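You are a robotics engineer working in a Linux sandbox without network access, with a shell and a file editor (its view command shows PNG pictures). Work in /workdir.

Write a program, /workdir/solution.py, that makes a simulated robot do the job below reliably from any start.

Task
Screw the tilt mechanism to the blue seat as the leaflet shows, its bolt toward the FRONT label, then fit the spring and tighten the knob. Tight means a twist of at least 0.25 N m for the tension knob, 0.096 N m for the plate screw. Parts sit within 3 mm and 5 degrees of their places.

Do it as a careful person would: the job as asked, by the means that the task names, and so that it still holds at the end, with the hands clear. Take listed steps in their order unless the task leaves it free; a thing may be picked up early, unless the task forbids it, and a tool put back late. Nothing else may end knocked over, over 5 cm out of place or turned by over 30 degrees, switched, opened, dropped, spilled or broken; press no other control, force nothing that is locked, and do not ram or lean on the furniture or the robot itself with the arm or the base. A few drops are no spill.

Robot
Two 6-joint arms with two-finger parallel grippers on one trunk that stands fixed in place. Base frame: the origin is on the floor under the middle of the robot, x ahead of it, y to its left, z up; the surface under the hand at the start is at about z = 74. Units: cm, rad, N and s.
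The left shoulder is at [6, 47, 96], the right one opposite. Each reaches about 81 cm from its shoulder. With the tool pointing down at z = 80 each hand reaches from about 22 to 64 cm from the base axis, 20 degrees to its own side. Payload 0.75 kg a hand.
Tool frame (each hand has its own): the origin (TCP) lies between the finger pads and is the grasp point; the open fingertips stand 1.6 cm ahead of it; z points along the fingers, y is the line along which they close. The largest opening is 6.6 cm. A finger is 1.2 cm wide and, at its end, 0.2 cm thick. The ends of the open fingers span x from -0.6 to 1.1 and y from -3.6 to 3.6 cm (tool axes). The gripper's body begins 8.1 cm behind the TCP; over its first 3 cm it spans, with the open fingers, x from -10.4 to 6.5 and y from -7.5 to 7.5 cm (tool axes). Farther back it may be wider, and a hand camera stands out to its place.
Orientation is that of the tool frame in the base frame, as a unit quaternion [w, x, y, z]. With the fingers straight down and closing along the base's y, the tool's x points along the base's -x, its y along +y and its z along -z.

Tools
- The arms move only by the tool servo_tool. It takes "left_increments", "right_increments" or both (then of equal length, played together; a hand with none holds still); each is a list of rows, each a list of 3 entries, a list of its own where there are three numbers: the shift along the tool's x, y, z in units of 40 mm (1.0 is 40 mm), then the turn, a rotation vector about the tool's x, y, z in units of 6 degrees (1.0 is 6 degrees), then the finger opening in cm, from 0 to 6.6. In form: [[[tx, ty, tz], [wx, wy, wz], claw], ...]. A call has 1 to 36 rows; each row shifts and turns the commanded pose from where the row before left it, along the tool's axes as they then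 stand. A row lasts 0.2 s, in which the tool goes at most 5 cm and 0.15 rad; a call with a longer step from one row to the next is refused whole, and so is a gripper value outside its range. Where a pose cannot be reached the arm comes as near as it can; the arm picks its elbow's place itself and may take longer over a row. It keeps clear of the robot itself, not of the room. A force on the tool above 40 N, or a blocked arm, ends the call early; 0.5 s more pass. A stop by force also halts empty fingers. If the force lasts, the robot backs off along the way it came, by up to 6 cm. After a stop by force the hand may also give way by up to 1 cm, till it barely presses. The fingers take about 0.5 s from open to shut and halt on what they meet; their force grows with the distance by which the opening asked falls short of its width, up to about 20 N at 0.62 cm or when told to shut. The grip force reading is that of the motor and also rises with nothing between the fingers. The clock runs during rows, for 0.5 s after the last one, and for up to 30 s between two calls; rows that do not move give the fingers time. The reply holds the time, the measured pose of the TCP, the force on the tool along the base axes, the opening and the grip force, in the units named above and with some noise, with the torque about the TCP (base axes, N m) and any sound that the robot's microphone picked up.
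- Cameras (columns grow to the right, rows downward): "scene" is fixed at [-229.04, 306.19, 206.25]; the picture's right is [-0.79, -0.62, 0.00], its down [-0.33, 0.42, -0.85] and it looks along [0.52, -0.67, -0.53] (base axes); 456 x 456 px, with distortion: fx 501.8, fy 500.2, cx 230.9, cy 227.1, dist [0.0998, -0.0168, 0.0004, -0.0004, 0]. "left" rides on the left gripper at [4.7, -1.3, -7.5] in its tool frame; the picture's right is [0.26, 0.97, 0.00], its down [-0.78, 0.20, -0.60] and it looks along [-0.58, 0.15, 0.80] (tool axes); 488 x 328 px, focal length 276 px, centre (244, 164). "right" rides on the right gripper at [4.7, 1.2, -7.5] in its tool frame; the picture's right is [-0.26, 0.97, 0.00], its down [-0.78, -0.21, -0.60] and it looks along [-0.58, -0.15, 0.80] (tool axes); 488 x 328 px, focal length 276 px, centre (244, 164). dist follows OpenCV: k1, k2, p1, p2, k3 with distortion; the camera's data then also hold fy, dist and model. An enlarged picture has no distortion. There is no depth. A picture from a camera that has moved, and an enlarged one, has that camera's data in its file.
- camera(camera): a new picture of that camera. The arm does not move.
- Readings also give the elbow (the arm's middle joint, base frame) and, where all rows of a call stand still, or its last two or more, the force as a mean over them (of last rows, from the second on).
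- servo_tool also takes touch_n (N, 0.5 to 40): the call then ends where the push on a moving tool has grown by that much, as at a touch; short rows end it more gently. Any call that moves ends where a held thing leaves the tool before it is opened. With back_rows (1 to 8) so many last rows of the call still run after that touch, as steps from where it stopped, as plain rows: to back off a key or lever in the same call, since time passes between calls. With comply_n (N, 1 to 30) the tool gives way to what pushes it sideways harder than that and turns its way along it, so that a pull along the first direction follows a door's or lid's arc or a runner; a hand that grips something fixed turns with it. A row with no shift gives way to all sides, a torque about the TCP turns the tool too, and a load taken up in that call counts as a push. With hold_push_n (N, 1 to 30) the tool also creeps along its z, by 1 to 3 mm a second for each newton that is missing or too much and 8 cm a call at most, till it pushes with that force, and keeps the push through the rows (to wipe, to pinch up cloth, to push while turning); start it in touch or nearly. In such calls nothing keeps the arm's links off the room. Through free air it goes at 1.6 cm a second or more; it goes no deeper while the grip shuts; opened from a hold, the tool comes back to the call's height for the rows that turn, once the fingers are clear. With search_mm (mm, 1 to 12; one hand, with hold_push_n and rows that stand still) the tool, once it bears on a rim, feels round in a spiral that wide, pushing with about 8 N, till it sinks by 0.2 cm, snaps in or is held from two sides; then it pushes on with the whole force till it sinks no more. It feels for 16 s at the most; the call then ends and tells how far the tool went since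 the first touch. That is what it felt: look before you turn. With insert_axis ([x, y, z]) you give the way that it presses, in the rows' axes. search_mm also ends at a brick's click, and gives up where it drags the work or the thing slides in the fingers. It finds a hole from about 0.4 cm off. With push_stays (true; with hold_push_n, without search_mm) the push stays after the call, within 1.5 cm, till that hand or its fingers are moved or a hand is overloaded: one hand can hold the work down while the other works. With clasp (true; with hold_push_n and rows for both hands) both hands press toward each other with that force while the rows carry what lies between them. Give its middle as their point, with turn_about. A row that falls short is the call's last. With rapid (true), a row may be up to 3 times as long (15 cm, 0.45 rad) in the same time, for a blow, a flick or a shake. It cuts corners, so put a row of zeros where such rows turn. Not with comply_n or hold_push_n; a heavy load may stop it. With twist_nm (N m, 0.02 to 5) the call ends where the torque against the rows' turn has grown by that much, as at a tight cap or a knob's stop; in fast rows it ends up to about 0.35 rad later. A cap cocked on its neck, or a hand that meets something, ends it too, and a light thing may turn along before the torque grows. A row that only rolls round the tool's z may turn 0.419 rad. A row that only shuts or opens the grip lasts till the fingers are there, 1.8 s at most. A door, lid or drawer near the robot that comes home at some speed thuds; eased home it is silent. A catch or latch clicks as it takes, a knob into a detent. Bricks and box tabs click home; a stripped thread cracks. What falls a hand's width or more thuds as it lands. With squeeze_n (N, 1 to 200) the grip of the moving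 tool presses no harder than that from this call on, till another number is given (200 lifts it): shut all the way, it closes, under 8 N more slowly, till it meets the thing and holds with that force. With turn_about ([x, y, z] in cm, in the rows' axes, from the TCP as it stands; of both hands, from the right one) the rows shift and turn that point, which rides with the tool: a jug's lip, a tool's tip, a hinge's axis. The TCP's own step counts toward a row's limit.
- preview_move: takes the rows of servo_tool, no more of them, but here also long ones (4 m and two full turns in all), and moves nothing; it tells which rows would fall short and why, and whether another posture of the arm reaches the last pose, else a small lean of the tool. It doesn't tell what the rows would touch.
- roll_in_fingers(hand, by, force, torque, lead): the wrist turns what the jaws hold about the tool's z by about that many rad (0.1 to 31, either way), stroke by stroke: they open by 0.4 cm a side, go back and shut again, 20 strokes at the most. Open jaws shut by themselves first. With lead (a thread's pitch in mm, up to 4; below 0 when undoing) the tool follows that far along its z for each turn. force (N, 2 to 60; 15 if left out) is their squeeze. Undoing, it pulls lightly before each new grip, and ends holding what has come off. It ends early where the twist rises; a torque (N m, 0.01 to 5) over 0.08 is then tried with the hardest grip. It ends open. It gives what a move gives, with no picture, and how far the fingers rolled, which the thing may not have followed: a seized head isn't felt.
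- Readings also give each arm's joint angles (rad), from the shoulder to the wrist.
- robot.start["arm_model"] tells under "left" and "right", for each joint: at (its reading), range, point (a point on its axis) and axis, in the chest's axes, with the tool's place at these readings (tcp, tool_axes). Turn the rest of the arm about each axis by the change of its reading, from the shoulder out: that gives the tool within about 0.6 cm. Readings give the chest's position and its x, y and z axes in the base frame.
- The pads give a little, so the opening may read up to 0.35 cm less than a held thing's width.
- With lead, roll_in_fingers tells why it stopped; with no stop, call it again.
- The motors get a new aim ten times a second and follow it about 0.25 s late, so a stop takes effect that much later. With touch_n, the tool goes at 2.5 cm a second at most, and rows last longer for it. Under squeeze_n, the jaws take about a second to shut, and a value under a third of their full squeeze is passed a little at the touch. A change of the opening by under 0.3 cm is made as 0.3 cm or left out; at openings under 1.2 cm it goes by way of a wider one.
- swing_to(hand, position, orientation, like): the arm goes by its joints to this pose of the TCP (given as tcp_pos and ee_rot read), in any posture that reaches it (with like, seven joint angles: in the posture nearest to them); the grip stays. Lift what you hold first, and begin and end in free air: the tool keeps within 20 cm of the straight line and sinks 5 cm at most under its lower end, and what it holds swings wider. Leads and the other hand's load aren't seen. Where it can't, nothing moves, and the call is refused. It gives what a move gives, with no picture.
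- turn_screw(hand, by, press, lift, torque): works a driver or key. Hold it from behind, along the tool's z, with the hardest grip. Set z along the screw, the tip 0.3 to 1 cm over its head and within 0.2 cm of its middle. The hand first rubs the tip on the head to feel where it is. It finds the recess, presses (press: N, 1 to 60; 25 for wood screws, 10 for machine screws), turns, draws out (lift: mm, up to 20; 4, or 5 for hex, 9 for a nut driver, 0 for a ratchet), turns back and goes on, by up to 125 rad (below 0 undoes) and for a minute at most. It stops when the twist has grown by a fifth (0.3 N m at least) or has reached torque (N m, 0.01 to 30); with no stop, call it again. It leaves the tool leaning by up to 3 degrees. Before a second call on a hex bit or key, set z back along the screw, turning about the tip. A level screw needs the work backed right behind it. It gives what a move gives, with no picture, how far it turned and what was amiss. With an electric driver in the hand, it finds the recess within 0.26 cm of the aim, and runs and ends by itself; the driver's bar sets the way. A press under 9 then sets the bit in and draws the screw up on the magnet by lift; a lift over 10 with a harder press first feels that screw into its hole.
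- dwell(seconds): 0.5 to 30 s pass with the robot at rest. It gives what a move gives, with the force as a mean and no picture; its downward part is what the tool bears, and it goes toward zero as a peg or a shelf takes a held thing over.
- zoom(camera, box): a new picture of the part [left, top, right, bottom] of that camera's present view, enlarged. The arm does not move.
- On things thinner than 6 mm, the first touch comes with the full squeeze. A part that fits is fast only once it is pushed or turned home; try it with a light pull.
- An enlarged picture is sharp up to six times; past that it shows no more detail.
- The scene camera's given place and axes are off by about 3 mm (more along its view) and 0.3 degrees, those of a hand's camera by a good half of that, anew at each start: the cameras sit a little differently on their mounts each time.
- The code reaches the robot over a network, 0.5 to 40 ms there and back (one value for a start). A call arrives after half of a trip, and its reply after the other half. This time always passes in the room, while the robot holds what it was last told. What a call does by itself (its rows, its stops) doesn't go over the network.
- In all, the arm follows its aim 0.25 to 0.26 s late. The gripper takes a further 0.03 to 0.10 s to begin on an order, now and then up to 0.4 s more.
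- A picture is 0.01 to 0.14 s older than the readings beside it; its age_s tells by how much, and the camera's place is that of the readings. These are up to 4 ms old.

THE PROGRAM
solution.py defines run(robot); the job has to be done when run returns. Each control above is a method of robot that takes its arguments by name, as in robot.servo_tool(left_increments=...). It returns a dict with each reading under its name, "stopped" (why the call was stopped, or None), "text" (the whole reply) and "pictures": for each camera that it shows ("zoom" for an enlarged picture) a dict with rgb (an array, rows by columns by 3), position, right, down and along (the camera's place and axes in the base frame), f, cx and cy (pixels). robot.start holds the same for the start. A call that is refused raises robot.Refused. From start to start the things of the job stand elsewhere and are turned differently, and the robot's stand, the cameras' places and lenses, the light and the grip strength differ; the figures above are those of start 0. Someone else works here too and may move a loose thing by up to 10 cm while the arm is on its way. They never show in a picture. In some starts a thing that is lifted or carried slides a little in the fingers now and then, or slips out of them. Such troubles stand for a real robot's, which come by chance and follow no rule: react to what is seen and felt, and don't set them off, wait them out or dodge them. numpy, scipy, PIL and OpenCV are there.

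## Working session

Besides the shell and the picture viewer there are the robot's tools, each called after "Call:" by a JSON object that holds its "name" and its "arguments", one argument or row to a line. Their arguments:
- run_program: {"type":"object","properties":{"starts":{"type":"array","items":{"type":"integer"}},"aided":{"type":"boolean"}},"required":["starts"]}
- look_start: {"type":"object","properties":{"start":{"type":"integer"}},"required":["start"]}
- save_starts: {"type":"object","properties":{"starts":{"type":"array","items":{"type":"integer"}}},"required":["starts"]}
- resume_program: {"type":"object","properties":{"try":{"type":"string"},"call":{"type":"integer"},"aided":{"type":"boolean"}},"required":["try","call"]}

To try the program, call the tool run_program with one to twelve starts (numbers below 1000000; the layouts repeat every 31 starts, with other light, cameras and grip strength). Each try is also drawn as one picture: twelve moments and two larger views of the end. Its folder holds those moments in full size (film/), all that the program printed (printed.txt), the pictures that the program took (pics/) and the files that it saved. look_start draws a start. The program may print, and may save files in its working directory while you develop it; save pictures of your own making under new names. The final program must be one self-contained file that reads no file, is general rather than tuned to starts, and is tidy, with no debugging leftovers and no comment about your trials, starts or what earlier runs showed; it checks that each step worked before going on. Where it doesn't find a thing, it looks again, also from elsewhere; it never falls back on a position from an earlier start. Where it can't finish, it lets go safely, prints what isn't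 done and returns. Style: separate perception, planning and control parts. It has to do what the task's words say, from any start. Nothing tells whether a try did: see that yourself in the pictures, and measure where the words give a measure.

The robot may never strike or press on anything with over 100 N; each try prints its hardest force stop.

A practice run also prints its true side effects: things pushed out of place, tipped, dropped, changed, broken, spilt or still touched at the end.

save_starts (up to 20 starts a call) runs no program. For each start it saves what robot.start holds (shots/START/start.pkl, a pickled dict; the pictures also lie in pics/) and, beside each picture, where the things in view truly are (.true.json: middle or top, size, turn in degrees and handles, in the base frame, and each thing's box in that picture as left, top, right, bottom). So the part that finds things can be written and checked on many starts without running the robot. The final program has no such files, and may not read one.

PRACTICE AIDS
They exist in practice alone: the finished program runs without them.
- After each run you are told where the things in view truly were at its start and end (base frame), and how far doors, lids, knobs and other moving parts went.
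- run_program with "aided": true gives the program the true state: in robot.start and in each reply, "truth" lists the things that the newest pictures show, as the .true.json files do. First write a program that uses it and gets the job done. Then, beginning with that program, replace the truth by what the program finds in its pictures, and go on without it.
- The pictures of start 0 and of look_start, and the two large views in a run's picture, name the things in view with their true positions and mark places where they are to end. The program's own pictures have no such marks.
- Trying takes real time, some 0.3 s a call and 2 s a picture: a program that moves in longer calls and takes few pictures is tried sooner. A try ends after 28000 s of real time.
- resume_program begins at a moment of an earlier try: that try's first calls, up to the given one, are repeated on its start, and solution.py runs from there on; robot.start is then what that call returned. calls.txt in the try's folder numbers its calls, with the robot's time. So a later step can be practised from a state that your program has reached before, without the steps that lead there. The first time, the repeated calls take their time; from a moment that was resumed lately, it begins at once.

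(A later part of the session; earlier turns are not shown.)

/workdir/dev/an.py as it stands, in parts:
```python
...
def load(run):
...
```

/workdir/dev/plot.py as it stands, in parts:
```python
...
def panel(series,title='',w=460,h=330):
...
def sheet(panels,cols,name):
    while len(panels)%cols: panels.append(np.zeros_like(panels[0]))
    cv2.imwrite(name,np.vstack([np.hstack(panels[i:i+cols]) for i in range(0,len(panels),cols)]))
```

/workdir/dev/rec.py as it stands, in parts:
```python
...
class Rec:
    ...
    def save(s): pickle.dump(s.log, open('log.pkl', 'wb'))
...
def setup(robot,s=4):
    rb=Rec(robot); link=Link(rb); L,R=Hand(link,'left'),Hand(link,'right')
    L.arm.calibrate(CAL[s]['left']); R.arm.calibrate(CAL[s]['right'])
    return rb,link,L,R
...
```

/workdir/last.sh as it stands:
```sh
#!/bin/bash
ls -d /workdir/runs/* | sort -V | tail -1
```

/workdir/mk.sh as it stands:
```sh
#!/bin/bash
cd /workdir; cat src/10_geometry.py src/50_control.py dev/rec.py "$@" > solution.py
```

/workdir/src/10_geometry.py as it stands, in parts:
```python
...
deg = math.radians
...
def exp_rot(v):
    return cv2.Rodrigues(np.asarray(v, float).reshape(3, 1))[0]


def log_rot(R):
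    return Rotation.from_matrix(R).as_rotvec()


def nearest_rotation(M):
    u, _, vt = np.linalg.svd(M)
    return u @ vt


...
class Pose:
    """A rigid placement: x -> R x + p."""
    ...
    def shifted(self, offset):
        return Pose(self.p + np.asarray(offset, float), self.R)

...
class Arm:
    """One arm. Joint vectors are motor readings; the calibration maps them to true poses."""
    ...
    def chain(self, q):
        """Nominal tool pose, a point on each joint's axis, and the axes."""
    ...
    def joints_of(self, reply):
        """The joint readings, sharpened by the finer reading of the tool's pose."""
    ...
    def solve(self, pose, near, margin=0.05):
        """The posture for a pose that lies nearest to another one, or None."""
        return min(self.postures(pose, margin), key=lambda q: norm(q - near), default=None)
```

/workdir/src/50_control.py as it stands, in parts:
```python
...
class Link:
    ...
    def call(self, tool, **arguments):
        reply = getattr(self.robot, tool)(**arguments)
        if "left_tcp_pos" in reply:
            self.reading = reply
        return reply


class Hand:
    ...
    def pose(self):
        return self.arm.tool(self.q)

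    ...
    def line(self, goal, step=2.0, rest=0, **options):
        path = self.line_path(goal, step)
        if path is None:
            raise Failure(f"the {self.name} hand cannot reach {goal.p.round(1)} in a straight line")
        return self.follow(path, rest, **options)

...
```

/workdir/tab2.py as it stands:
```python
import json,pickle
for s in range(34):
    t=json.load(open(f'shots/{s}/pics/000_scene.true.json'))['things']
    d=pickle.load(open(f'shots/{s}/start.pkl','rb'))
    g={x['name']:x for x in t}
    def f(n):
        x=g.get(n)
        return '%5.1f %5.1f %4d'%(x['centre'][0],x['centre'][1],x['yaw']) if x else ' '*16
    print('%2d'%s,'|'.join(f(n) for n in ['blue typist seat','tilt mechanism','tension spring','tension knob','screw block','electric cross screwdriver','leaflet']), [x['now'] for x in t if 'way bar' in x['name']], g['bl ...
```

View /workdir/start0/pics/000_scene.png

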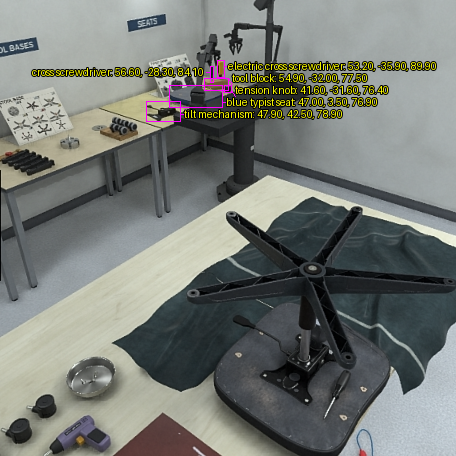

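```bash
cd /workdir; python tab2.py; cat dev/off.py; cat dev/an.py; cat t3.py; cat mm.py; cat shots/8/pics/000_scene.true.json 2>/dev/null | head -c 5000; ls shots/8 shots/8/pics
```

```text
 0  47.0   3.5  -90| 47.9  42.5 -103|                | 41.6 -31.6  -64| 32.9 -28.9  -84| 53.2 -35.9 -114|                 [0.5] [36.0, 38.0, 5.8] set()
 1  60.9   6.3  -92| 54.2  43.3  -78| 52.6 -24.7 -123| 51.4 -33.5  -80| 42.2 -23.7  -80| 63.4 -35.3  -79|                 [0.5] [36.0, 38.0, 5.8] set()
 2  52.2   5.0   93| 53.1  44.4  -20| 49.4 -20.3  -72| 43.7 -30.5  -48| 33.9 -26.8  -93| 63.5 -34.6  -89|                 [0.5] [36.0, 38.0, 5.8] set()
 3  56.9   4.7  -90| 55.3  44.5    8| 57.0 -18.2  -67| 61.0 -26.9  -73| 44.3 -28.6  -88| 74.5 -33.5  -72|                 [0.5] [36.0, 38.0, 5.8] set()
 4  45.4   1.0  -89| 43.5  37.0  -83| 40.5 -26.6  -73| 39.0 -35.8  -82| 26.7 -27.7  -78| 50.1 -34.8 -127|                 [0.5] [36.0, 38.0, 5.8] set()
 5  46.4   5.0  -91| 47.5  38.5  -96| 47.2 -16.9   78| 35.9 -35.6  -99|                | 56.6 -32.3  -98|                 [0.5] [36.0, 38.0, 5.8] set()
 6  50.8   4.8  -89| 52.9  41.7  -98| 50.5 -23.8 -104| 47.9 -33.3 -115| 34.1 -24.3  -91| 65.2 -31.0  -61|                 [0.5] [36.0, 38.0, 5.8] set()
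 7  50.7   5.0  -94| 47.8  43.4 -103| 47.3 -17.9   22| 43.3 -29.0  -97| 31.8 -23.6 -107| 57.8 -32.0 -103|                 [0.5] [36.0, 38.0, 5.8] set()
 8  41.3  -1.5  -93| 46.1  38.0  -72| 37.7 -23.9  -92| 37.1 -34.1   41| 26.6 -33.6  -78| 46.6 -41.3  -93| 77.0   3.8  -94 [0.5] [36.0, 38.0, 5.8] set()
 9  49.0   4.3  -95| 42.6  39.8  -93| 40.1 -22.6  -92| 42.0 -35.6  -94| 29.9 -27.0  -88| 52.8 -34.0 -103|                 [0.5] [36.0, 38.0, 5.8] set()
10  52.8   0.0  -90| 58.6  37.8  -89| 48.1 -24.0  -89| 46.4 -35.4  -99| 36.2 -28.0 -103| 57.8 -36.0 -125|                 [0.5] [36.0, 38.0, 5.8] set()
11  42.5   0.9  -89| 42.6  37.6  -80| 42.8 -20.6  -96| 37.1 -38.1  -93| 28.0 -33.2  -94| 57.9 -33.7  -93| 74.9 -12.3  -92 [0.5] [36.0, 38.0, 5.8] set()
12  46.4   2.3  -92| 45.5  37.2  -86| 38.7 -21.8  -93| 39.8 -32.4 -102| 31.3 -29.7  -83| 56.1 -34.7  -72|                 [0.5] [36.0, 38.0, 5.8] set()
13  52.8   0.7  -86| 55.2  38.3 -101| 50.5 -31.0 -112| 46.8 -38.8  -57| 37.0 -31.5 -104| 65.4 -35.1  -80|                 [0.5] [36.0, 38.0, 5.8] set()
14  52.8   2.0  -89| 50.5  40.3  -94| 40.7 -20.5  111| 45.9 -32.6  -81| 34.1 -25.8  -91| 59.2 -32.2  -89|                 [0.5] [36.0, 38.0, 5.8] set()
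15  48.5   3.4  -94| 43.2  41.1  -79| 38.9 -25.4   91| 42.7 -35.9  -84| 33.2 -29.0  -93| 56.0 -34.9 -100|                 [0.5] [36.0, 38.0, 5.8] set()
16  42.4   4.2  -95| 42.3  39.7  -94| 33.5 -25.5  109| 35.3 -36.0  -17|                | 49.0 -36.8  -98|                 [0.5] [36.0, 38.0, 5.8] set()
17  50.3   4.7  -85| 45.1  42.1  -95| 46.4 -26.5  -86| 47.3 -36.1  -67|                | 58.0 -34.4 -102|                 [0.5] [36.0, 38.0, 5.8] set()
18  49.4   6.2  -92| 48.1  43.6  -94| 41.7 -19.0 -112| 38.3 -33.2   80| 29.8 -27.2  -83| 53.3 -31.6 -118|                 [0.5] [36.0, 38.0, 5.8] set()
19  57.7   4.4  -85| 64.0  40.3  -82| 50.5 -25.8  -64| 60.6 -25.2 -128| 43.4 -31.8  -83| 72.4 -33.2 -115|                 [0.5] [36.0, 38.0, 5.8] set()
20  46.1  -0.4  -92| 48.2  37.9  -73| 41.1 -27.0 -112| 40.8 -36.1  -89| 32.1 -29.2  -72| 53.0 -35.6 -126|                 [0.5] [36.0, 38.0, 5.8] set()
21  47.7   3.7  -94| 46.6  40.4  -85| 51.2 -21.6  -99| 42.3 -28.3   -7| 31.2 -29.2  -82| 63.5 -31.7 -110|                 [0.5] [36.0, 38.0, 5.8] set()
22  42.8  -1.5  -96| 48.8  36.5 -111| 32.2 -26.6 -133| 33.2 -36.2 -166| 25.2 -31.5  -93| 45.9 -40.2 -122|                 [0.5] [36.0, 38.0, 5.8] set()
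23  48.7   3.2  -90| 54.5  40.8  -94|                | 42.3 -36.6  123| 30.8 -26.0 -101| 67.3 -31.3  -62|                 [0.5] [36.0, 38.0, 5.8] set()
24  47.9   5.2  -86| 51.3  41.7  -92| 41.0 -24.4 -107| 39.1 -34.5   20| 30.7 -30.4  -92| 51.7 -34.3 -106|                 [0.5] [36.0, 38.0, 5.8] set()
25  57.1   0.2  -90| 57.8  36.0  -85|                | 48.7 -38.1  103| 35.4 -27.7  -81| 60.7 -38.0 -105|                 [0.5] [36.0, 38.0, 5.8] set()
26  47.7   3.4  -90| 43.6  42.2  -75|                | 41.3 -33.3  -97| 32.7 -29.3  -80| 60.0 -33.7 -123|                 [0.5] [36.0, 38.0, 5.8] set()
27  52.5   4.2  -89| 51.3  40.2 -100| 38.8 -18.0  -86|                | 37.1 -30.0  -74| 64.2 -33.7 -112|                 [0.5] [36.0, 38.0, 5.8] set()
28  41.7   5.9  -88| 39.3  39.1  -93| 35.3 -19.9 -123| 38.9 -27.5  -76|                | 50.4 -29.6  -78| 75.6  12.6  -91 [0.5] [36.0, 38.0, 5.8] set()
29  57.8   6.2  -89| 62.6  42.6  -94| 48.7 -24.7  -83| 55.4 -28.6   82| 40.1 -30.7 -101| 69.7 -29.7 -112|                 [0.5] [36.0, 38.0, 5.8] set()
30  48.5   4.8  -96| 45.8  42.6  -96| 40.2 -22.1 -112| 45.4 -30.0 -149| 32.1 -25.8 -106| 57.8 -36.2  -81|                 [0.5] [36.0, 38.0, 5.8] set()
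31  47.0   3.5  -90| 47.9  42.5 -103| 50.9 -18.2 -159| 41.6 -31.6  -64| 32.8 -28.9  -84| 53.1 -35.9 -114|                 [0.5] [36.0, 38.0, 5.8] set()
32  60.9   6.4  -92| 54.2  43.3  -78| 52.6 -24.7 -123| 51.4 -33.5  -80| 42.2 -23.6  -80| 63.4 -35.2  -79|                 [0.5] [36.0, 38.0, 5.8] set()
33  52.2   5.0   93| 53.1  44.4  -20| 49.4 -20.3  -72| 43.7 -30.5  -48| 33.9 -26.8  -93| 63.5 -34.6  -89|                 [0.5] [36.0, 38.0, 5.8] set()
exec(open('/workdir/src/10_geometry.py').read()); exec(open('/workdir/dev/rec.py').read())
class V:
    pass
def views(run,cal):
    L=pickle.load(open(run+'/log.pkl','rb')); st=L[0][2]
    A={h:Arm(h,st) for h in ('left','right')}
    for h in A: A[h].calibrate(cal[h])
    last=st; out={}
    for i,(n,kw,o) in enumerate(L):
        if 'left_tcp_pos' in o: last=o
        if n in('camera','zoom') and kw['camera']!='scene':
            h=kw['camera']; pic=list(o['pictures'].values())[0]; v=V(); v.rgb=pic['rgb']; v.f=pic['f']; v.c=np.array([pic['cx'],pic['cy']])
            v.q=A[h].joints_of(last); v.pose=A[h].camera(v.q); v.tool=A[h].tool(v.q); v.h=h; out[i]=v; v.pic=pic
    return out,L
def proj(v,P):
    X=v.pose.inverse()(P); return X[...,:2]/X[...,2:]*v.f+v.c
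def ray(v,uv):
    return unit(v.pose.R@np.r_[(np.array(uv)-v.c)/v.f,1])
def onz(v,uv,z):
    d=ray(v,uv); return v.pose.p+d*(z-v.pose.p[2])/d[2]
def tri(obs):
    A=np.zeros((3,3)); b=np.zeros(3)
    for v,uv in obs:
        d=ray(v,uv); M=np.eye(3)-np.outer(d,d); A+=M; b+=M@v.pose.p
    P=np.linalg.solve(A,b); return P,[round(norm(proj(v,P)-uv),1) for v,uv in obs]
def ortho(v,F,z,xr,yr,s=30):
    xs=np.arange(xr[0],xr[1],1/s); ys=np.arange(yr[1],yr[0],-1/s); X,Y=np.meshgrid(xs,ys)
    uv=proj(v,F(np.dstack([X,Y,np.full_like(X,z)])))-0.5
    return cv2.remap(v.rgb[...,::-1].copy(),uv[...,0].astype('f4'),uv[...,1].astype('f4'),cv2.INTER_CUBIC)
exec(open('/workdir/dev/xlib.py').read()); exec(open('/workdir/dev/kin.py').read())
import itertools
from scipy.optimize import least_squares
def nuts_in(rgb):
    f = cv2.GaussianBlur(rgb.astype('f4'),(0,0),0.7)
    w = (f[...,0]-f[...,2])/(f.sum(-1)+30)
    bg = cv2.medianBlur((w*500+128).clip(0,255).astype('u1'),41).astype('f4'); bg=(bg-128)/500
    m = ((w-bg>0.07)&(bg<0.04)).astype('u1')
    cs,_ = cv2.findContours(m,cv2.RETR_EXTERNAL,cv2.CHAIN_APPROX_NONE); out=[]
    for c in cs:
        if len(c)<14 or len(c)>140: continue
        (cx,cy),(a,b),an = cv2.fitEllipse(c); A=cv2.contourArea(c)
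        if not 0.8<A/(np.pi*a*b/4+1e-6)<1.15 or min(a,b)/max(a,b)<0.3: continue
        g = f.sum(-1); x0,y0=int(round(cx)),int(round(cy)); r=max(2,int(min(a,b)*0.3))
        if x0<r or y0<r or x0+r>=488 or y0+r>=328: continue
        mm=np.zeros_like(m); cv2.drawContours(mm,[c],-1,1,-1)
        if g[y0-1:y0+2,x0-1:x0+2].min()>0.8*np.median(g[mm>0]): continue
        # subpixel by weights
        md=cv2.dilate(mm,np.ones((5,5),'u1')); me=cv2.erode(mm,np.ones((3,3),'u1'))
        d=f[...,0]-f[...,2]; ring=(cv2.dilate(md,np.ones((5,5),'u1'))>0)&(md==0)
        lo=np.median(d[ring]); hi=np.percentile(d[mm>0],85)
        wt=np.clip((d-lo)/(hi-lo),0,1)*md; wt[me>0]=1
        ys,xs=np.mgrid[:328,:488]
        out.append([(wt*xs).sum()/wt.sum()+0.5,(wt*ys).sum()/wt.sum()+0.5,max(a,b)])
    return np.array(out).reshape(-1,3)
def load(run):
    L=pickle.load(open(run+'/log.pkl','rb')); st=L[0][2]
    seat=[t for t in st['truth'] if 'seat' in t['name']][0]; c=np.array(seat['centre']); c[2]=79.8
    nuts=np.array([c+Rz(seat['yaw'])@[a*10.5,b*7.5,0] for a in (-1,1) for b in (-1,1)])
    D=[]; prev=st; last=st
    for n,kw,o in L[1:]:
        if n=='servo_tool': prev=last; last=o
        if n=='camera':
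            h=kw['camera']; pic=o['pictures'][h]; det=nuts_in(pic['rgb'])
            if len(det)<4: print('miss',len(det)); continue
            pr=np.array([proj(pic,P) for P in nuts]); dd=np.linalg.norm(pr[:,None]-det[None,:,:2],axis=2)
            if len(set(dd.argmin(1)))<4: continue
            D.append(dict(h=h,q=q6(last,h),qp=q6(prev,h),pic={k:v for k,v in pic.items() if k!='rgb'},uv=det[dd.argmin(1),:2],dia=det[dd.argmin(1),2],p=np.array(last[h+'_tcp_pos']),R=q2R(last[h+'_ee_rot'])))
    return D,nuts,c
def picR(pic):
    U,_,V=np.linalg.svd(np.array([pic['right'],pic['down'],pic['along']]).T); return U@V
import sys
exec(open('src/10_geometry.py').read()); exec(open('dev/rec.py').read())
for run in ('runs/006_start4','runs/006_start8'):
    D,nuts,c=pickle.load(open(run+'/D.pkl','rb')); st=pickle.load(open(run+'/log.pkl','rb'))[0][2]
    A={h:Arm(h,st) for h in ('left','right')}
    for d in D: d['qb']=A[d['h']].joints_of({d['h']+'_joint angles':np.insert(d['q'],2,0),d['h']+'_tcp_pos':d['p'],d['h']+'_ee_rot':np.roll(Rotation.from_matrix(d['R']).as_quat(),1)})
    S=np.r_[0.5,0.5,0.02,0.02,Arm.SPREAD,Arm.SPREAD]
    def res(v):
        A['left'].calibrate(v[4:21]); A['right'].calibrate(v[21:]); N=c+(nuts-c)@rot_z(v[2]).T+[v[0],v[1],v[3]]; r=[]
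        for d in D:
            X=A[d['h']].camera(d['qb']).inverse()(N); r.append((X[:,:2]/X[:,2:]*275.5+[244,164]-d['uv']).ravel())
        return np.r_[np.concatenate(r)/0.15,v/S]
    s=least_squares(res,np.zeros(38),x_scale=S); print(s.fun[:-38].std()*0.15,s.x[:4],s.x[4:21]/Arm.SPREAD,s.x[21:]/Arm.SPREAD,sep='\n')
    print(run,dict(left=s.x[4:21].round(5).tolist(),right=s.x[21:].round(5).tolist()))
    open('dev/rec.py','a').write('CAL[%s]=%r\n'%(run[-1],dict(left=s.x[4:21].round(5).tolist(),right=s.x[21:].round(5).tolist())))
import sys,cv2,numpy as np
# mm.py out cols scale files...
out,cols,sc=sys.argv[1],int(sys.argv[2]),float(sys.argv[3])
ims=[]
for f in sys.argv[4:]:
    im=cv2.imread(f); im=cv2.resize(im,(int(488*sc),int(328*sc)),interpolation=cv2.INTER_CUBIC if sc>1 else cv2.INTER_AREA)
    cv2.putText(im,f.split('/')[-1][:-4],(3,14),0,0.45,(0,0,255),1); ims.append(im)
while len(ims)%cols: ims.append(np.zeros_like(ims[0]))
cv2.imwrite(out,np.vstack([np.hstack(ims[i:i+cols]) for i in range(0,len(ims),cols)]))
{"time_s": 0.0, "things": [{"name": "blue typist seat", "centre": [41.3, -1.5, 76.9], "size": [36.0, 38.0, 5.8], "yaw": -93.0, "tilt": 0, "foot_top_z": [74.0, 79.8], "box": [218, 184, 287, 245]}, {"name": "tilt mechanism", "centre": [46.1, 38.0, 78.9], "size": [23.9, 28.4, 9.8], "yaw": -72.0, "tilt": 0, "foot_top_z": [74.0, 83.8], "box": [168, 180, 211, 221]}, {"name": "tension spring", "centre": [37.7, -23.9, 76.0], "size": [3.0, 3.0, 4.0], "yaw": -92.0, "tilt": 0, "foot_top_z": [74.0, 78.0], "box": [288, 220, 296, 229]}, {"name": "tension knob", "centre": [37.1, -34.1, 76.4], "size": [5.4, 5.4, 4.8], "yaw": 41.0, "tilt": 0, "foot_top_z": [74.0, 78.8], "box": [305, 222, 319, 234]}, {"name": "electric cross screwdriver", "centre": [46.6, -41.3, 89.9], "size":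 [4.2, 4.2, 13.4], "yaw": -93.0, "tilt": 0, "foot_top_z": [83.2, 96.6], "box": [330, 186, 355, 209]}, {"name": "way bar (green end pushed in: it drives in; red: o", "centre": [46.1, -41.2, 84.8], "moves": "slides", "axis": [-1.0, 0.04, -0.01], "now": 0.5, "shut_open": [-0.5, 0.5]}, {"name": "cross screwdriver", "centre": [47.0, -32.9, 84.1], "size": [3.2, 2.8, 19.0], "yaw": -93.0, "tilt": 1, "foot_top_z": [74.6, 93.6], "box": [311, 189, 328, 209]}, {"name": "tool block", "centre": [46.9, -37.0, 77.5], "size": [19.0, 7.0, 7.0], "yaw": -93.0, "tilt": 0, "foot_top_z": [74.0, 81.0], "box": [297, 201, 342, 225]}, {"name": "screw block", "centre": [26.6, -33.6, 75.0], "size": [15.0, 4.4, 2.0], "yaw": -78.0, "tilt": 0, "foot_top_z": [74.0, 76.0], "box": [295, 241, 330, 252]}, {"name": "leaflet", "centre": [77.0, 3.8, 87.3], "size": [42.0, 19.3, 26.5], "yaw": -94.0, "tilt": 0, "foot_top_z": [74.0, 100.5], "box": [218, 123, 296, 188]}]}shots/8:
pics
start.pkl

shots/8/pics:
000_left.json
000_left.png
000_left.true.json
000_right.json
000_right.png
000_right.true.json
000_scene.json
000_scene.png
000_scene.true.json
```

```bash
cd /workdir; cat dev/plot.py; tail -n 30 runs/024_start8/printed.txt; cat > dev/e13.py <<'EOF'
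def aim(H,qc):
    P=H.arm.chain(qc)[0]; H.command=np.array(qc)
    return H.link.call('swing_to',hand=H.name,position=P.p.tolist(),orientation=np.roll(Rotation.from_matrix(P.R).as_quat(),1).tolist(),like=np.insert(qc,2,0).tolist())
def run(robot):
    rb,link,L,R=setup(robot,8); R.opening=0
    out=[]
    try:
        R.line(R.pose.shifted([0,0,6]))
        q0=R.q; print(q0)
        seq=np.r_[np.arange(0,30,2),np.arange(30,-30,-2),np.arange(-30,10,2),np.arange(10,-10,-2),np.arange(-10,21,2)]*1e-3
        sg=np.array([1,1,-1,1,1,1])
        for s in seq:
            r=aim(R,q0+s*sg); out.append(np.r_[s,(R.q-q0)*sg,r['t'],r['right_force']])
        for k in range(6):
            r=link.call('dwell',seconds=2); out.append(np.r_[s,(R.q-q0)*sg,r['t'],r['right_force']])
        for s in (-0.1,0.1,0.0,0.3,0.0,-0.03,0.0):
            r=aim(R,q0+s*sg*[1,-abs(s)/(s+1e-9),1,1,1,1]); print(s,r['t'],(R.q-R.command)*1e3)
            r=link.call('dwell',seconds=0.5); print('   ',(R.q-R.command)*1e3)
            r=link.call('dwell',seconds=2); print('   ',(R.q-R.command)*1e3)
        print(r['text'])
    finally:
        rb.save(); pickle.dump(out,open('out.pkl','wb'))
EOF
./mk.sh dev/e13.py
```

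```text
import cv2,numpy as np
def panel(series,title='',w=460,h=330):
    im=np.full((h,w,3),255,'u1'); X=np.concatenate([s[0] for s in series]); Y=np.concatenate([s[1] for s in series])
    x0,x1,y0,y1=X.min(),X.max()+1e-9,Y.min(),Y.max()+1e-9
    f=lambda x,y:(int(40+(x-x0)/(x1-x0)*(w-50)),int(h-25-(y-y0)/(y1-y0)*(h-45)))
    cols=[(0,0,255),(0,150,0),(255,0,0),(200,0,200),(0,150,200),(80,80,80)]
    if y0<0<y1: cv2.line(im,f(x0,0),f(x1,0),(200,200,200))
    if x0<0<x1: cv2.line(im,f(0,y0),f(0,y1),(200,200,200))
    for k,s in enumerate(series):
        P=[f(a,b) for a,b in zip(s[0],s[1])]
        for a,b in zip(P,P[1:]):
            if len(s)<3: cv2.line(im,a,b,cols[k%6],1,cv2.LINE_AA)
        for a in P: cv2.circle(im,a,2,cols[k%6],-1)
    for t,p in [('%.3g'%x0,(40,h-8)),('%.3g'%x1,(w-50,h-8)),('%.3g'%y0,(0,h-25)),('%.3g'%y1,(0,25)),(title,(150,14))]: cv2.putText(im,t,p,0,0.42,(0,0,0),1,cv2.LINE_AA)
    return im
def sheet(panels,cols,name):
    while len(panels)%cols: panels.append(np.zeros_like(panels[0]))
    cv2.imwrite(name,np.vstack([np.hstack(panels[i:i+cols]) for i in range(0,len(panels),cols)]))
[ 0.613 -0.368  2.356 -1.931 -0.522  1.621]
t: 188.7
left_tcp_pos: [34.29, 0.08, 95.31]
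left_ee_rot: [0.238, 0.769, 0.506, -0.31]
left_force: [0.5, 1.1, -0.3]
left_torque: [-0.02, 0.02, 0.01]
left_finger_gap: 6.59
left_gripper_force: 0.1
left_joint angles: [0.791, 0.473, 0.0, 1.468, -2.262, -0.995, 1.527]
left_elbow: [19.3, 33.51, 119.98]
right_tcp_pos: [30.34, -18.37, 102.53]
right_ee_rot: [0.408, -0.505, 0.712, 0.267]
right_force: [1.3, -0.4, -1.1]
right_torque: [-0.03, -0.04, 0.07]
right_finger_gap: 4.16
right_gripper_force: 21.5
right_joint angles: [0.614, -0.353, 0.0, 2.379, -1.901, -0.517, 1.574]
right_elbow: [2.1, -49.8, 126.19]
chest position: [-0.01, -0.01, 96.0]
chest axes: [[1.0, 0.0, 0.0], [0.0, 1.0, 0.0], [0.0, 0.0, 1.0]]
head pan, tilt: [0.185, 1.026]
```

Call:
{"name": "resume_program", "arguments": {
  "try": "runs/017_start8",
  "call": 96,
  "aided": true
}}

```text
start 8: the program ran to its end; ended at 237 s after 119 calls; force stops 0; side effects: ty drivers power is still touched; picture: runs/025_start8/film.png
truly, at the start (base frame, cm): blue typist seat middle [41.3, -1.5, 76.9], turned -93.0 degrees; tilt mechanism middle [46.1, 38.0, 78.9], turned -72.0 degrees; tension spring middle [37.7, -23.9, 76.0], turned -92.0 degrees; tension knob middle [37.1, -34.1, 76.4], turned 41.0 degrees; electric cross screwdriver middle [46.6, -41.3, 89.9], turned -93.0 degrees; way bar (green end pushed in: it drives in; red: o middle [46.1, -41.2, 84.8], slid to 0.5 (shut -0.5, open 0.5); cross screwdriver middle [47.0, -32.9, 84.1], turned -93.0 degrees; tool block middle [46.9, -37.0, 77.5], turned -93.0 degrees; screw block middle [26.6, -33.6, 75.0], turned -78.0 degrees; leaflet middle [77.0, 3.8, 87.3], turned -94.0 degrees
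truly, at the end (base frame, cm): blue typist seat middle [41.3, -1.5, 76.9], turned -93.0 degrees; tilt mechanism middle [46.7, -1.9, 84.7], turned -93.0 degrees; tension spring middle [37.7, -23.9, 76.0], turned -92.0 degrees; tension knob middle [37.1, -34.1, 76.4], turned 41.0 degrees; plate screw middle [25.6, -28.4, 76.2], turned -78.0 degrees; plate screw middle [26.3, -31.8, 76.2], turned -78.0 degrees; plate screw middle [27.0, -35.3, 76.2], turned -78.0 degrees; plate screw middle [27.7, -38.7, 76.2], turned -78.0 degrees; electric cross screwdriver middle [24.8, -28.8, 98.3], turned -9.0 degrees; way bar (green end pushed in: it drives in; red: o middle [24.6, -29.4, 93.2], slid to 0.5 (shut -0.5, open 0.5); electric cross screwdriver shaft middle [24.6, -28.9, 87.9], turned to -0.7 degrees (shut 0.0, open 360.0); screw block middle [26.6, -33.6, 75.0], turned -78.0 degrees; cross screwdriver middle [47.1, -32.7, 84.1], turned -98.0 degrees; tool block middle [46.7, -37.1, 77.5], turned -93.0 degrees
truly, parts that move: way bar (green end pushed in: it drives in; red: o slides from -5 (shut) to 5 (open) mm: 5 at the start, 5 to 5 on the way, 5 at the end; electric cross screwdriver shaft turns from 0 (shut) to 360 (open) degrees: -0.7 at the start, -0.7 to -0.7 on the way, -0.7 at the end
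[ 0.091 -0.517  2.578 -1.977 -1.094  1.243]
-0.1 206.6 [ 3.698 14.503  1.95  -5.12   5.609 -1.711]
    [ 1.436 12.042  4.731 -8.096  2.187 -1.849]
    [ 1.297 11.132  5.943 -8.085  2.074 -1.275]
0.1 211.1 [ -3.274   9.53   19.942 -21.364  -2.559   3.379]
    [ -2.921   9.658  18.325 -21.309  -1.046   4.28 ]
    [ -2.547   9.518  16.289 -21.528  -1.123   4.291]
0.0 215.4 [ 6.409 -1.195  1.847 -8.812  8.187  4.98 ]
    [  4.587   0.351   2.754 -12.626   5.616   5.612]
    [  3.713   1.651   3.334 -12.565   4.537   5.154]
0.3 220.1 [ -4.3    11.971  21.773 -13.66   -8.687  -1.549]
    [-3.835 11.769 20.91  -9.928 -7.079 -3.209]
    [ -4.013  11.741  19.155 -10.358  -7.061  -3.406]
0.0 224.8 [ 3.266  2.078  3.976 -3.95   7.136  1.338]
    [ 3.39   1.839  6.16  -5.425  7.179  0.13 ]
    [ 3.254  2.296  7.608 -5.622  6.848  0.693]
-0.03 229.1 [ 3.719 11.177  4.539 -6.336  6.704  2.309]
    [ 1.021 10.862  4.617 -9.781  3.344  1.058]
    [ 0.221 10.838  5.481 -9.663  1.593  0.899]
0.0 233.4 [ -4.312  -1.326  17.181 -19.491  -1.964  -1.218]
    [ -3.662  -1.418  16.408 -19.067  -0.734  -1.534]
    [ -3.79   -1.662  15.698 -19.163  -0.318  -1.531]
t: 236.9
left_tcp_pos: [15.97, -1.92, 95.85]
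left_ee_rot: [0.133, 0.661, 0.731, -0.107]
left_force: [0.5, -0.9, 0.1]
left_mean force: [-0.06, 0.0, -0.03]
left_torque: [-0.01, 0.02, 0.02]
left_finger_gap: 6.59
left_gripper_force: 0.0
left_joint angles: [1.363, 0.293, 0.0, 1.559, 0.021, 0.948, -0.117]
left_elbow: [8.98, 32.89, 122.98]
right_tcp_pos: [25.57, -29.05, 99.69]
right_ee_rot: [0.369, -0.565, 0.672, 0.304]
right_force: [-1.9, -1.8, -3.3]
right_mean force: [-1.87, -0.97, -3.36]
right_torque: [-0.02, 0.03, 0.12]
right_finger_gap: 4.16
right_gripper_force: 22.3
right_joint angles: [0.087, -0.518, 0.0, 2.594, -1.997, -1.094, 1.241]
right_elbow: [-3.6, -47.8, 125.01]
chest position: [-0.01, -0.01, 96.0]
chest axes: [[1.0, 0.0, 0.0], [0.0, 1.0, 0.0], [0.0, 0.0, 1.0]]
head pan, tilt: [0.185, 1.026]
```

```bash
cd /workdir; cat > t9.py <<'EOF'
import pickle,sys
exec(open('dev/plot.py').read())
D=np.array(pickle.load(open(sys.argv[1]+'/out.pkl','rb')))
sheet([panel([(D[:,0]*1e3,(D[:,1+j]-D[:,0])*1e3)],'j%d q-cmd vs cmd'%j) for j in range(6)],3,'m1.png')
EOF
python t9.py runs/025_start8
```

```text
(no output)
```

View /workdir/m1.png

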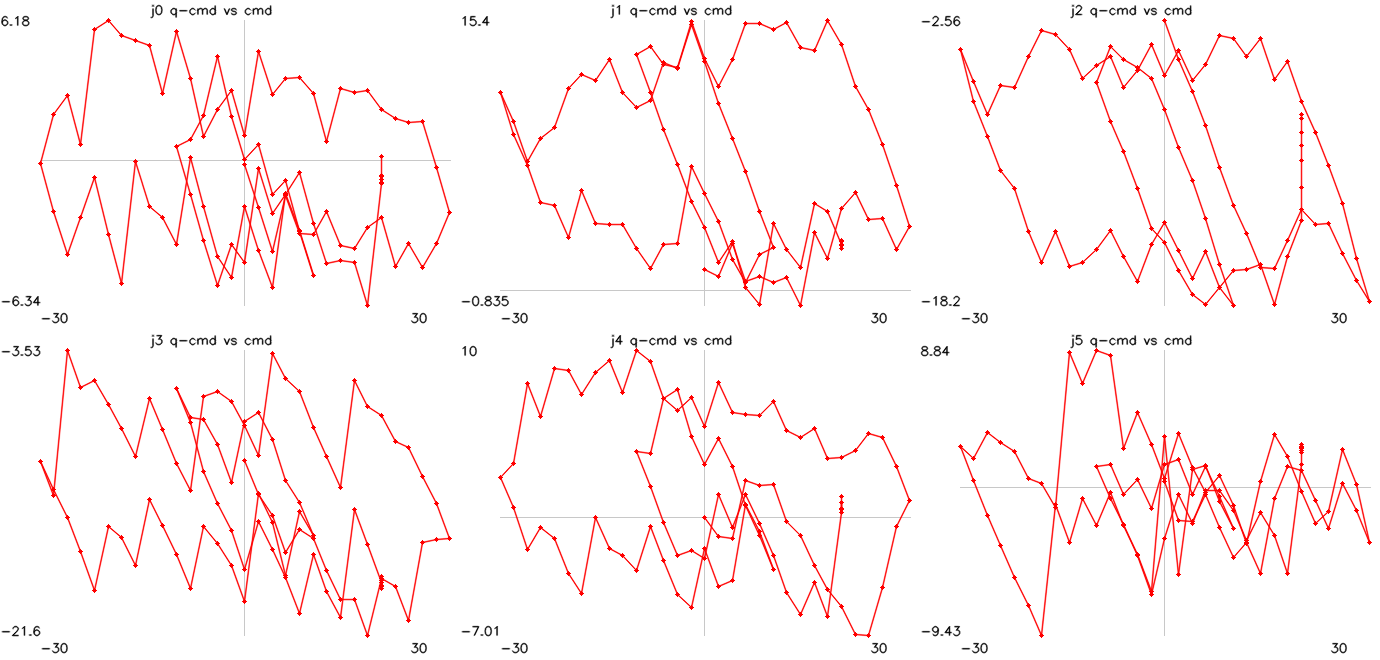

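```bash
cd /workdir; cat > t10.py <<'EOF'
exec(open('dev/off.py').read())
L=pickle.load(open('runs/025_start8/log.pkl','rb')); A=Arm('right',L[0][2])
S=[(kw,o) for n,kw,o in L if n=='swing_to'][:91]
Q=np.array([A.joints_of(o) for kw,o in S]); C=np.array([np.delete(kw['like'],2) for kw,o in S])
def play(C):
    out=[]
    for j in range(6):
        def sim(v):
            x=Q[0,j]; r=[]
            for c in C[:,j]:
                x=np.clip(x,c+v[0]-abs(v[1]),c+v[0]+abs(v[1])); r.append(x)
            return (np.array(r)-Q[:,j])*1e3
        out.append(min(least_squares(sim,[(Q-C)[:,j].mean(),w],x_scale=1e-3).fun.std() for w in(0.002,0.005)))
    return np.array(out)
print('none',play(C))
P=[A.chain(c)[0] for c in C]
def rq(R,d):
    q=Rotation.from_matrix(R).as_quat(); return Rotation.from_quat(np.round(q/d)*d).as_matrix()
def rv(R,d): return exp_rot(np.round(log_rot(R)/d)*d)
def re(s):
    return lambda R,d: Rotation.from_euler(s,np.round(Rotation.from_matrix(R).as_euler(s)/d)*d).as_matrix()
def rm(R,d): return nearest_rotation(np.round(R/d)*d)
for dp in (1e-6,0.05,0.1,0.2):
  for nm,f in (('quat',rq),('rv',rv),('xyz',re('xyz')),('XYZ',re('XYZ')),('mat',rm)):
    for d in (1e-3,0.005,0.01,deg(0.5),deg(1)):
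        C2=np.array([A.solve(Pose(np.round(p.p/dp)*dp,f(p.R,d)),c) for p,c in zip(P,C)])
        r=play(C2)
        if r.sum()<play0 if 'play0' in dir() else True: print(dp,nm,round(d,4),r); play0=r.sum()
EOF
python t10.py
```

```text
none [1.706 1.762 1.33  2.148 2.263 2.613]
1e-06 quat 0.001 [1.725 1.889 1.466 2.281 2.401 2.897]
1e-06 rv 0.001 [1.695 1.776 1.359 2.167 2.232 2.76 ]
1e-06 xyz 0.001 [1.687 1.76  1.382 2.265 2.225 2.659]
1e-06 XYZ 0.001 [1.738 1.763 1.323 2.144 2.341 2.657]
1e-06 mat 0.001 [1.724 1.798 1.293 2.087 2.244 2.604]
```

```bash
cd /workdir; cat > dev/e14.py <<'EOF'
def aim(H,qc,like=True):
    P=H.arm.chain(qc)[0]; H.command=np.array(qc)
    kw=dict(like=np.insert(qc,2,0).tolist()) if like else {}
    return H.link.call('swing_to',hand=H.name,position=P.p.tolist(),orientation=np.roll(Rotation.from_matrix(P.R).as_quat(),1).tolist(),**kw)
def run(robot):
    rb,link,L,R=setup(robot,8); R.opening=0
    out=[]
    try:
        R.line(R.pose.shifted([0,0,6]))
        q0=R.q; print(q0)
        for like in (True,False):
            o=[]
            for k in range(15): aim(R,q0,like); o.append(np.r_[k*1e-3,R.q-q0])
            out.append(o)
        seq=np.r_[np.arange(0,30,2),np.arange(30,-30,-2),np.arange(-30,1,2)]*1e-3
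        for like,sg in ((False,[1,1,1,1,1,1]),(True,[0,0,0,0,0,1]),(True,[0,0,0,1,0,0]),(True,[1,0,0,0,0,0])):
            o=[]
            for s in seq: aim(R,q0+s*np.array(sg),like); o.append(np.r_[s,R.q-R.command])
            out.append(o)
    finally:
        rb.save(); pickle.dump(out,open('out.pkl','wb'))
EOF
./mk.sh dev/e14.py
cat > t9.py <<'EOF'
import pickle,sys
exec(open('dev/plot.py').read())
DD=pickle.load(open(sys.argv[1]+'/out.pkl','rb'))
sheet([panel([(np.array(D)[:,0]*1e3,np.array(D)[:,1+j]*1e3)],'e%d j%d'%(i,j),260,170) for i,D in enumerate(DD) for j in range(6)],6,'m1.png')
EOF
```

```text
(no output)
```

Call:
{"name": "resume_program", "arguments": {
  "try": "runs/017_start8",
  "call": 96,
  "aided": true
}}

```text
start 8: the program ran to its end; ended at 322 s after 275 calls; force stops 0; side effects: ty drivers power is still touched; picture: runs/026_start8/film.png
truly, at the start (base frame, cm): blue typist seat middle [41.3, -1.5, 76.9], turned -93.0 degrees; tilt mechanism middle [46.1, 38.0, 78.9], turned -72.0 degrees; tension spring middle [37.7, -23.9, 76.0], turned -92.0 degrees; tension knob middle [37.1, -34.1, 76.4], turned 41.0 degrees; electric cross screwdriver middle [46.6, -41.3, 89.9], turned -93.0 degrees; way bar (green end pushed in: it drives in; red: o middle [46.1, -41.2, 84.8], slid to 0.5 (shut -0.5, open 0.5); cross screwdriver middle [47.0, -32.9, 84.1], turned -93.0 degrees; tool block middle [46.9, -37.0, 77.5], turned -93.0 degrees; screw block middle [26.6, -33.6, 75.0], turned -78.0 degrees; leaflet middle [77.0, 3.8, 87.3], turned -94.0 degrees
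truly, at the end (base frame, cm): blue typist seat middle [41.3, -1.5, 76.9], turned -93.0 degrees; tilt mechanism middle [46.7, -1.9, 84.7], turned -93.0 degrees; tension spring middle [37.7, -23.9, 76.0], turned -92.0 degrees; tension knob middle [37.1, -34.1, 76.4], turned 41.0 degrees; plate screw middle [25.6, -28.4, 76.2], turned -78.0 degrees; plate screw middle [26.3, -31.8, 76.2], turned -78.0 degrees; plate screw middle [27.0, -35.3, 76.2], turned -78.0 degrees; plate screw middle [27.7, -38.7, 76.2], turned -78.0 degrees; electric cross screwdriver middle [25.0, -28.8, 98.4], turned -10.0 degrees; way bar (green end pushed in: it drives in; red: o middle [24.8, -29.2, 93.3], slid to 0.5 (shut -0.5, open 0.5); electric cross screwdriver shaft middle [24.7, -28.8, 88.0], turned to -0.7 degrees (shut 0.0, open 360.0); screw block middle [26.6, -33.6, 75.0], turned -78.0 degrees; cross screwdriver middle [47.1, -32.7, 84.1], turned -98.0 degrees; tool block middle [46.7, -37.1, 77.5], turned -93.0 degrees
truly, parts that move: way bar (green end pushed in: it drives in; red: o slides from -5 (shut) to 5 (open) mm: 5 at the start, 5 to 5 on the way, 5 at the end; electric cross screwdriver shaft turns from 0 (shut) to 360 (open) degrees: -0.7 at the start, -0.7 to -0.7 on the way, -0.7 at the end
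[ 0.091 -0.517  2.578 -1.977 -1.094  1.243]
```

```bash
cd /workdir; python t9.py $(./last.sh)
```

```text
(no output)
```

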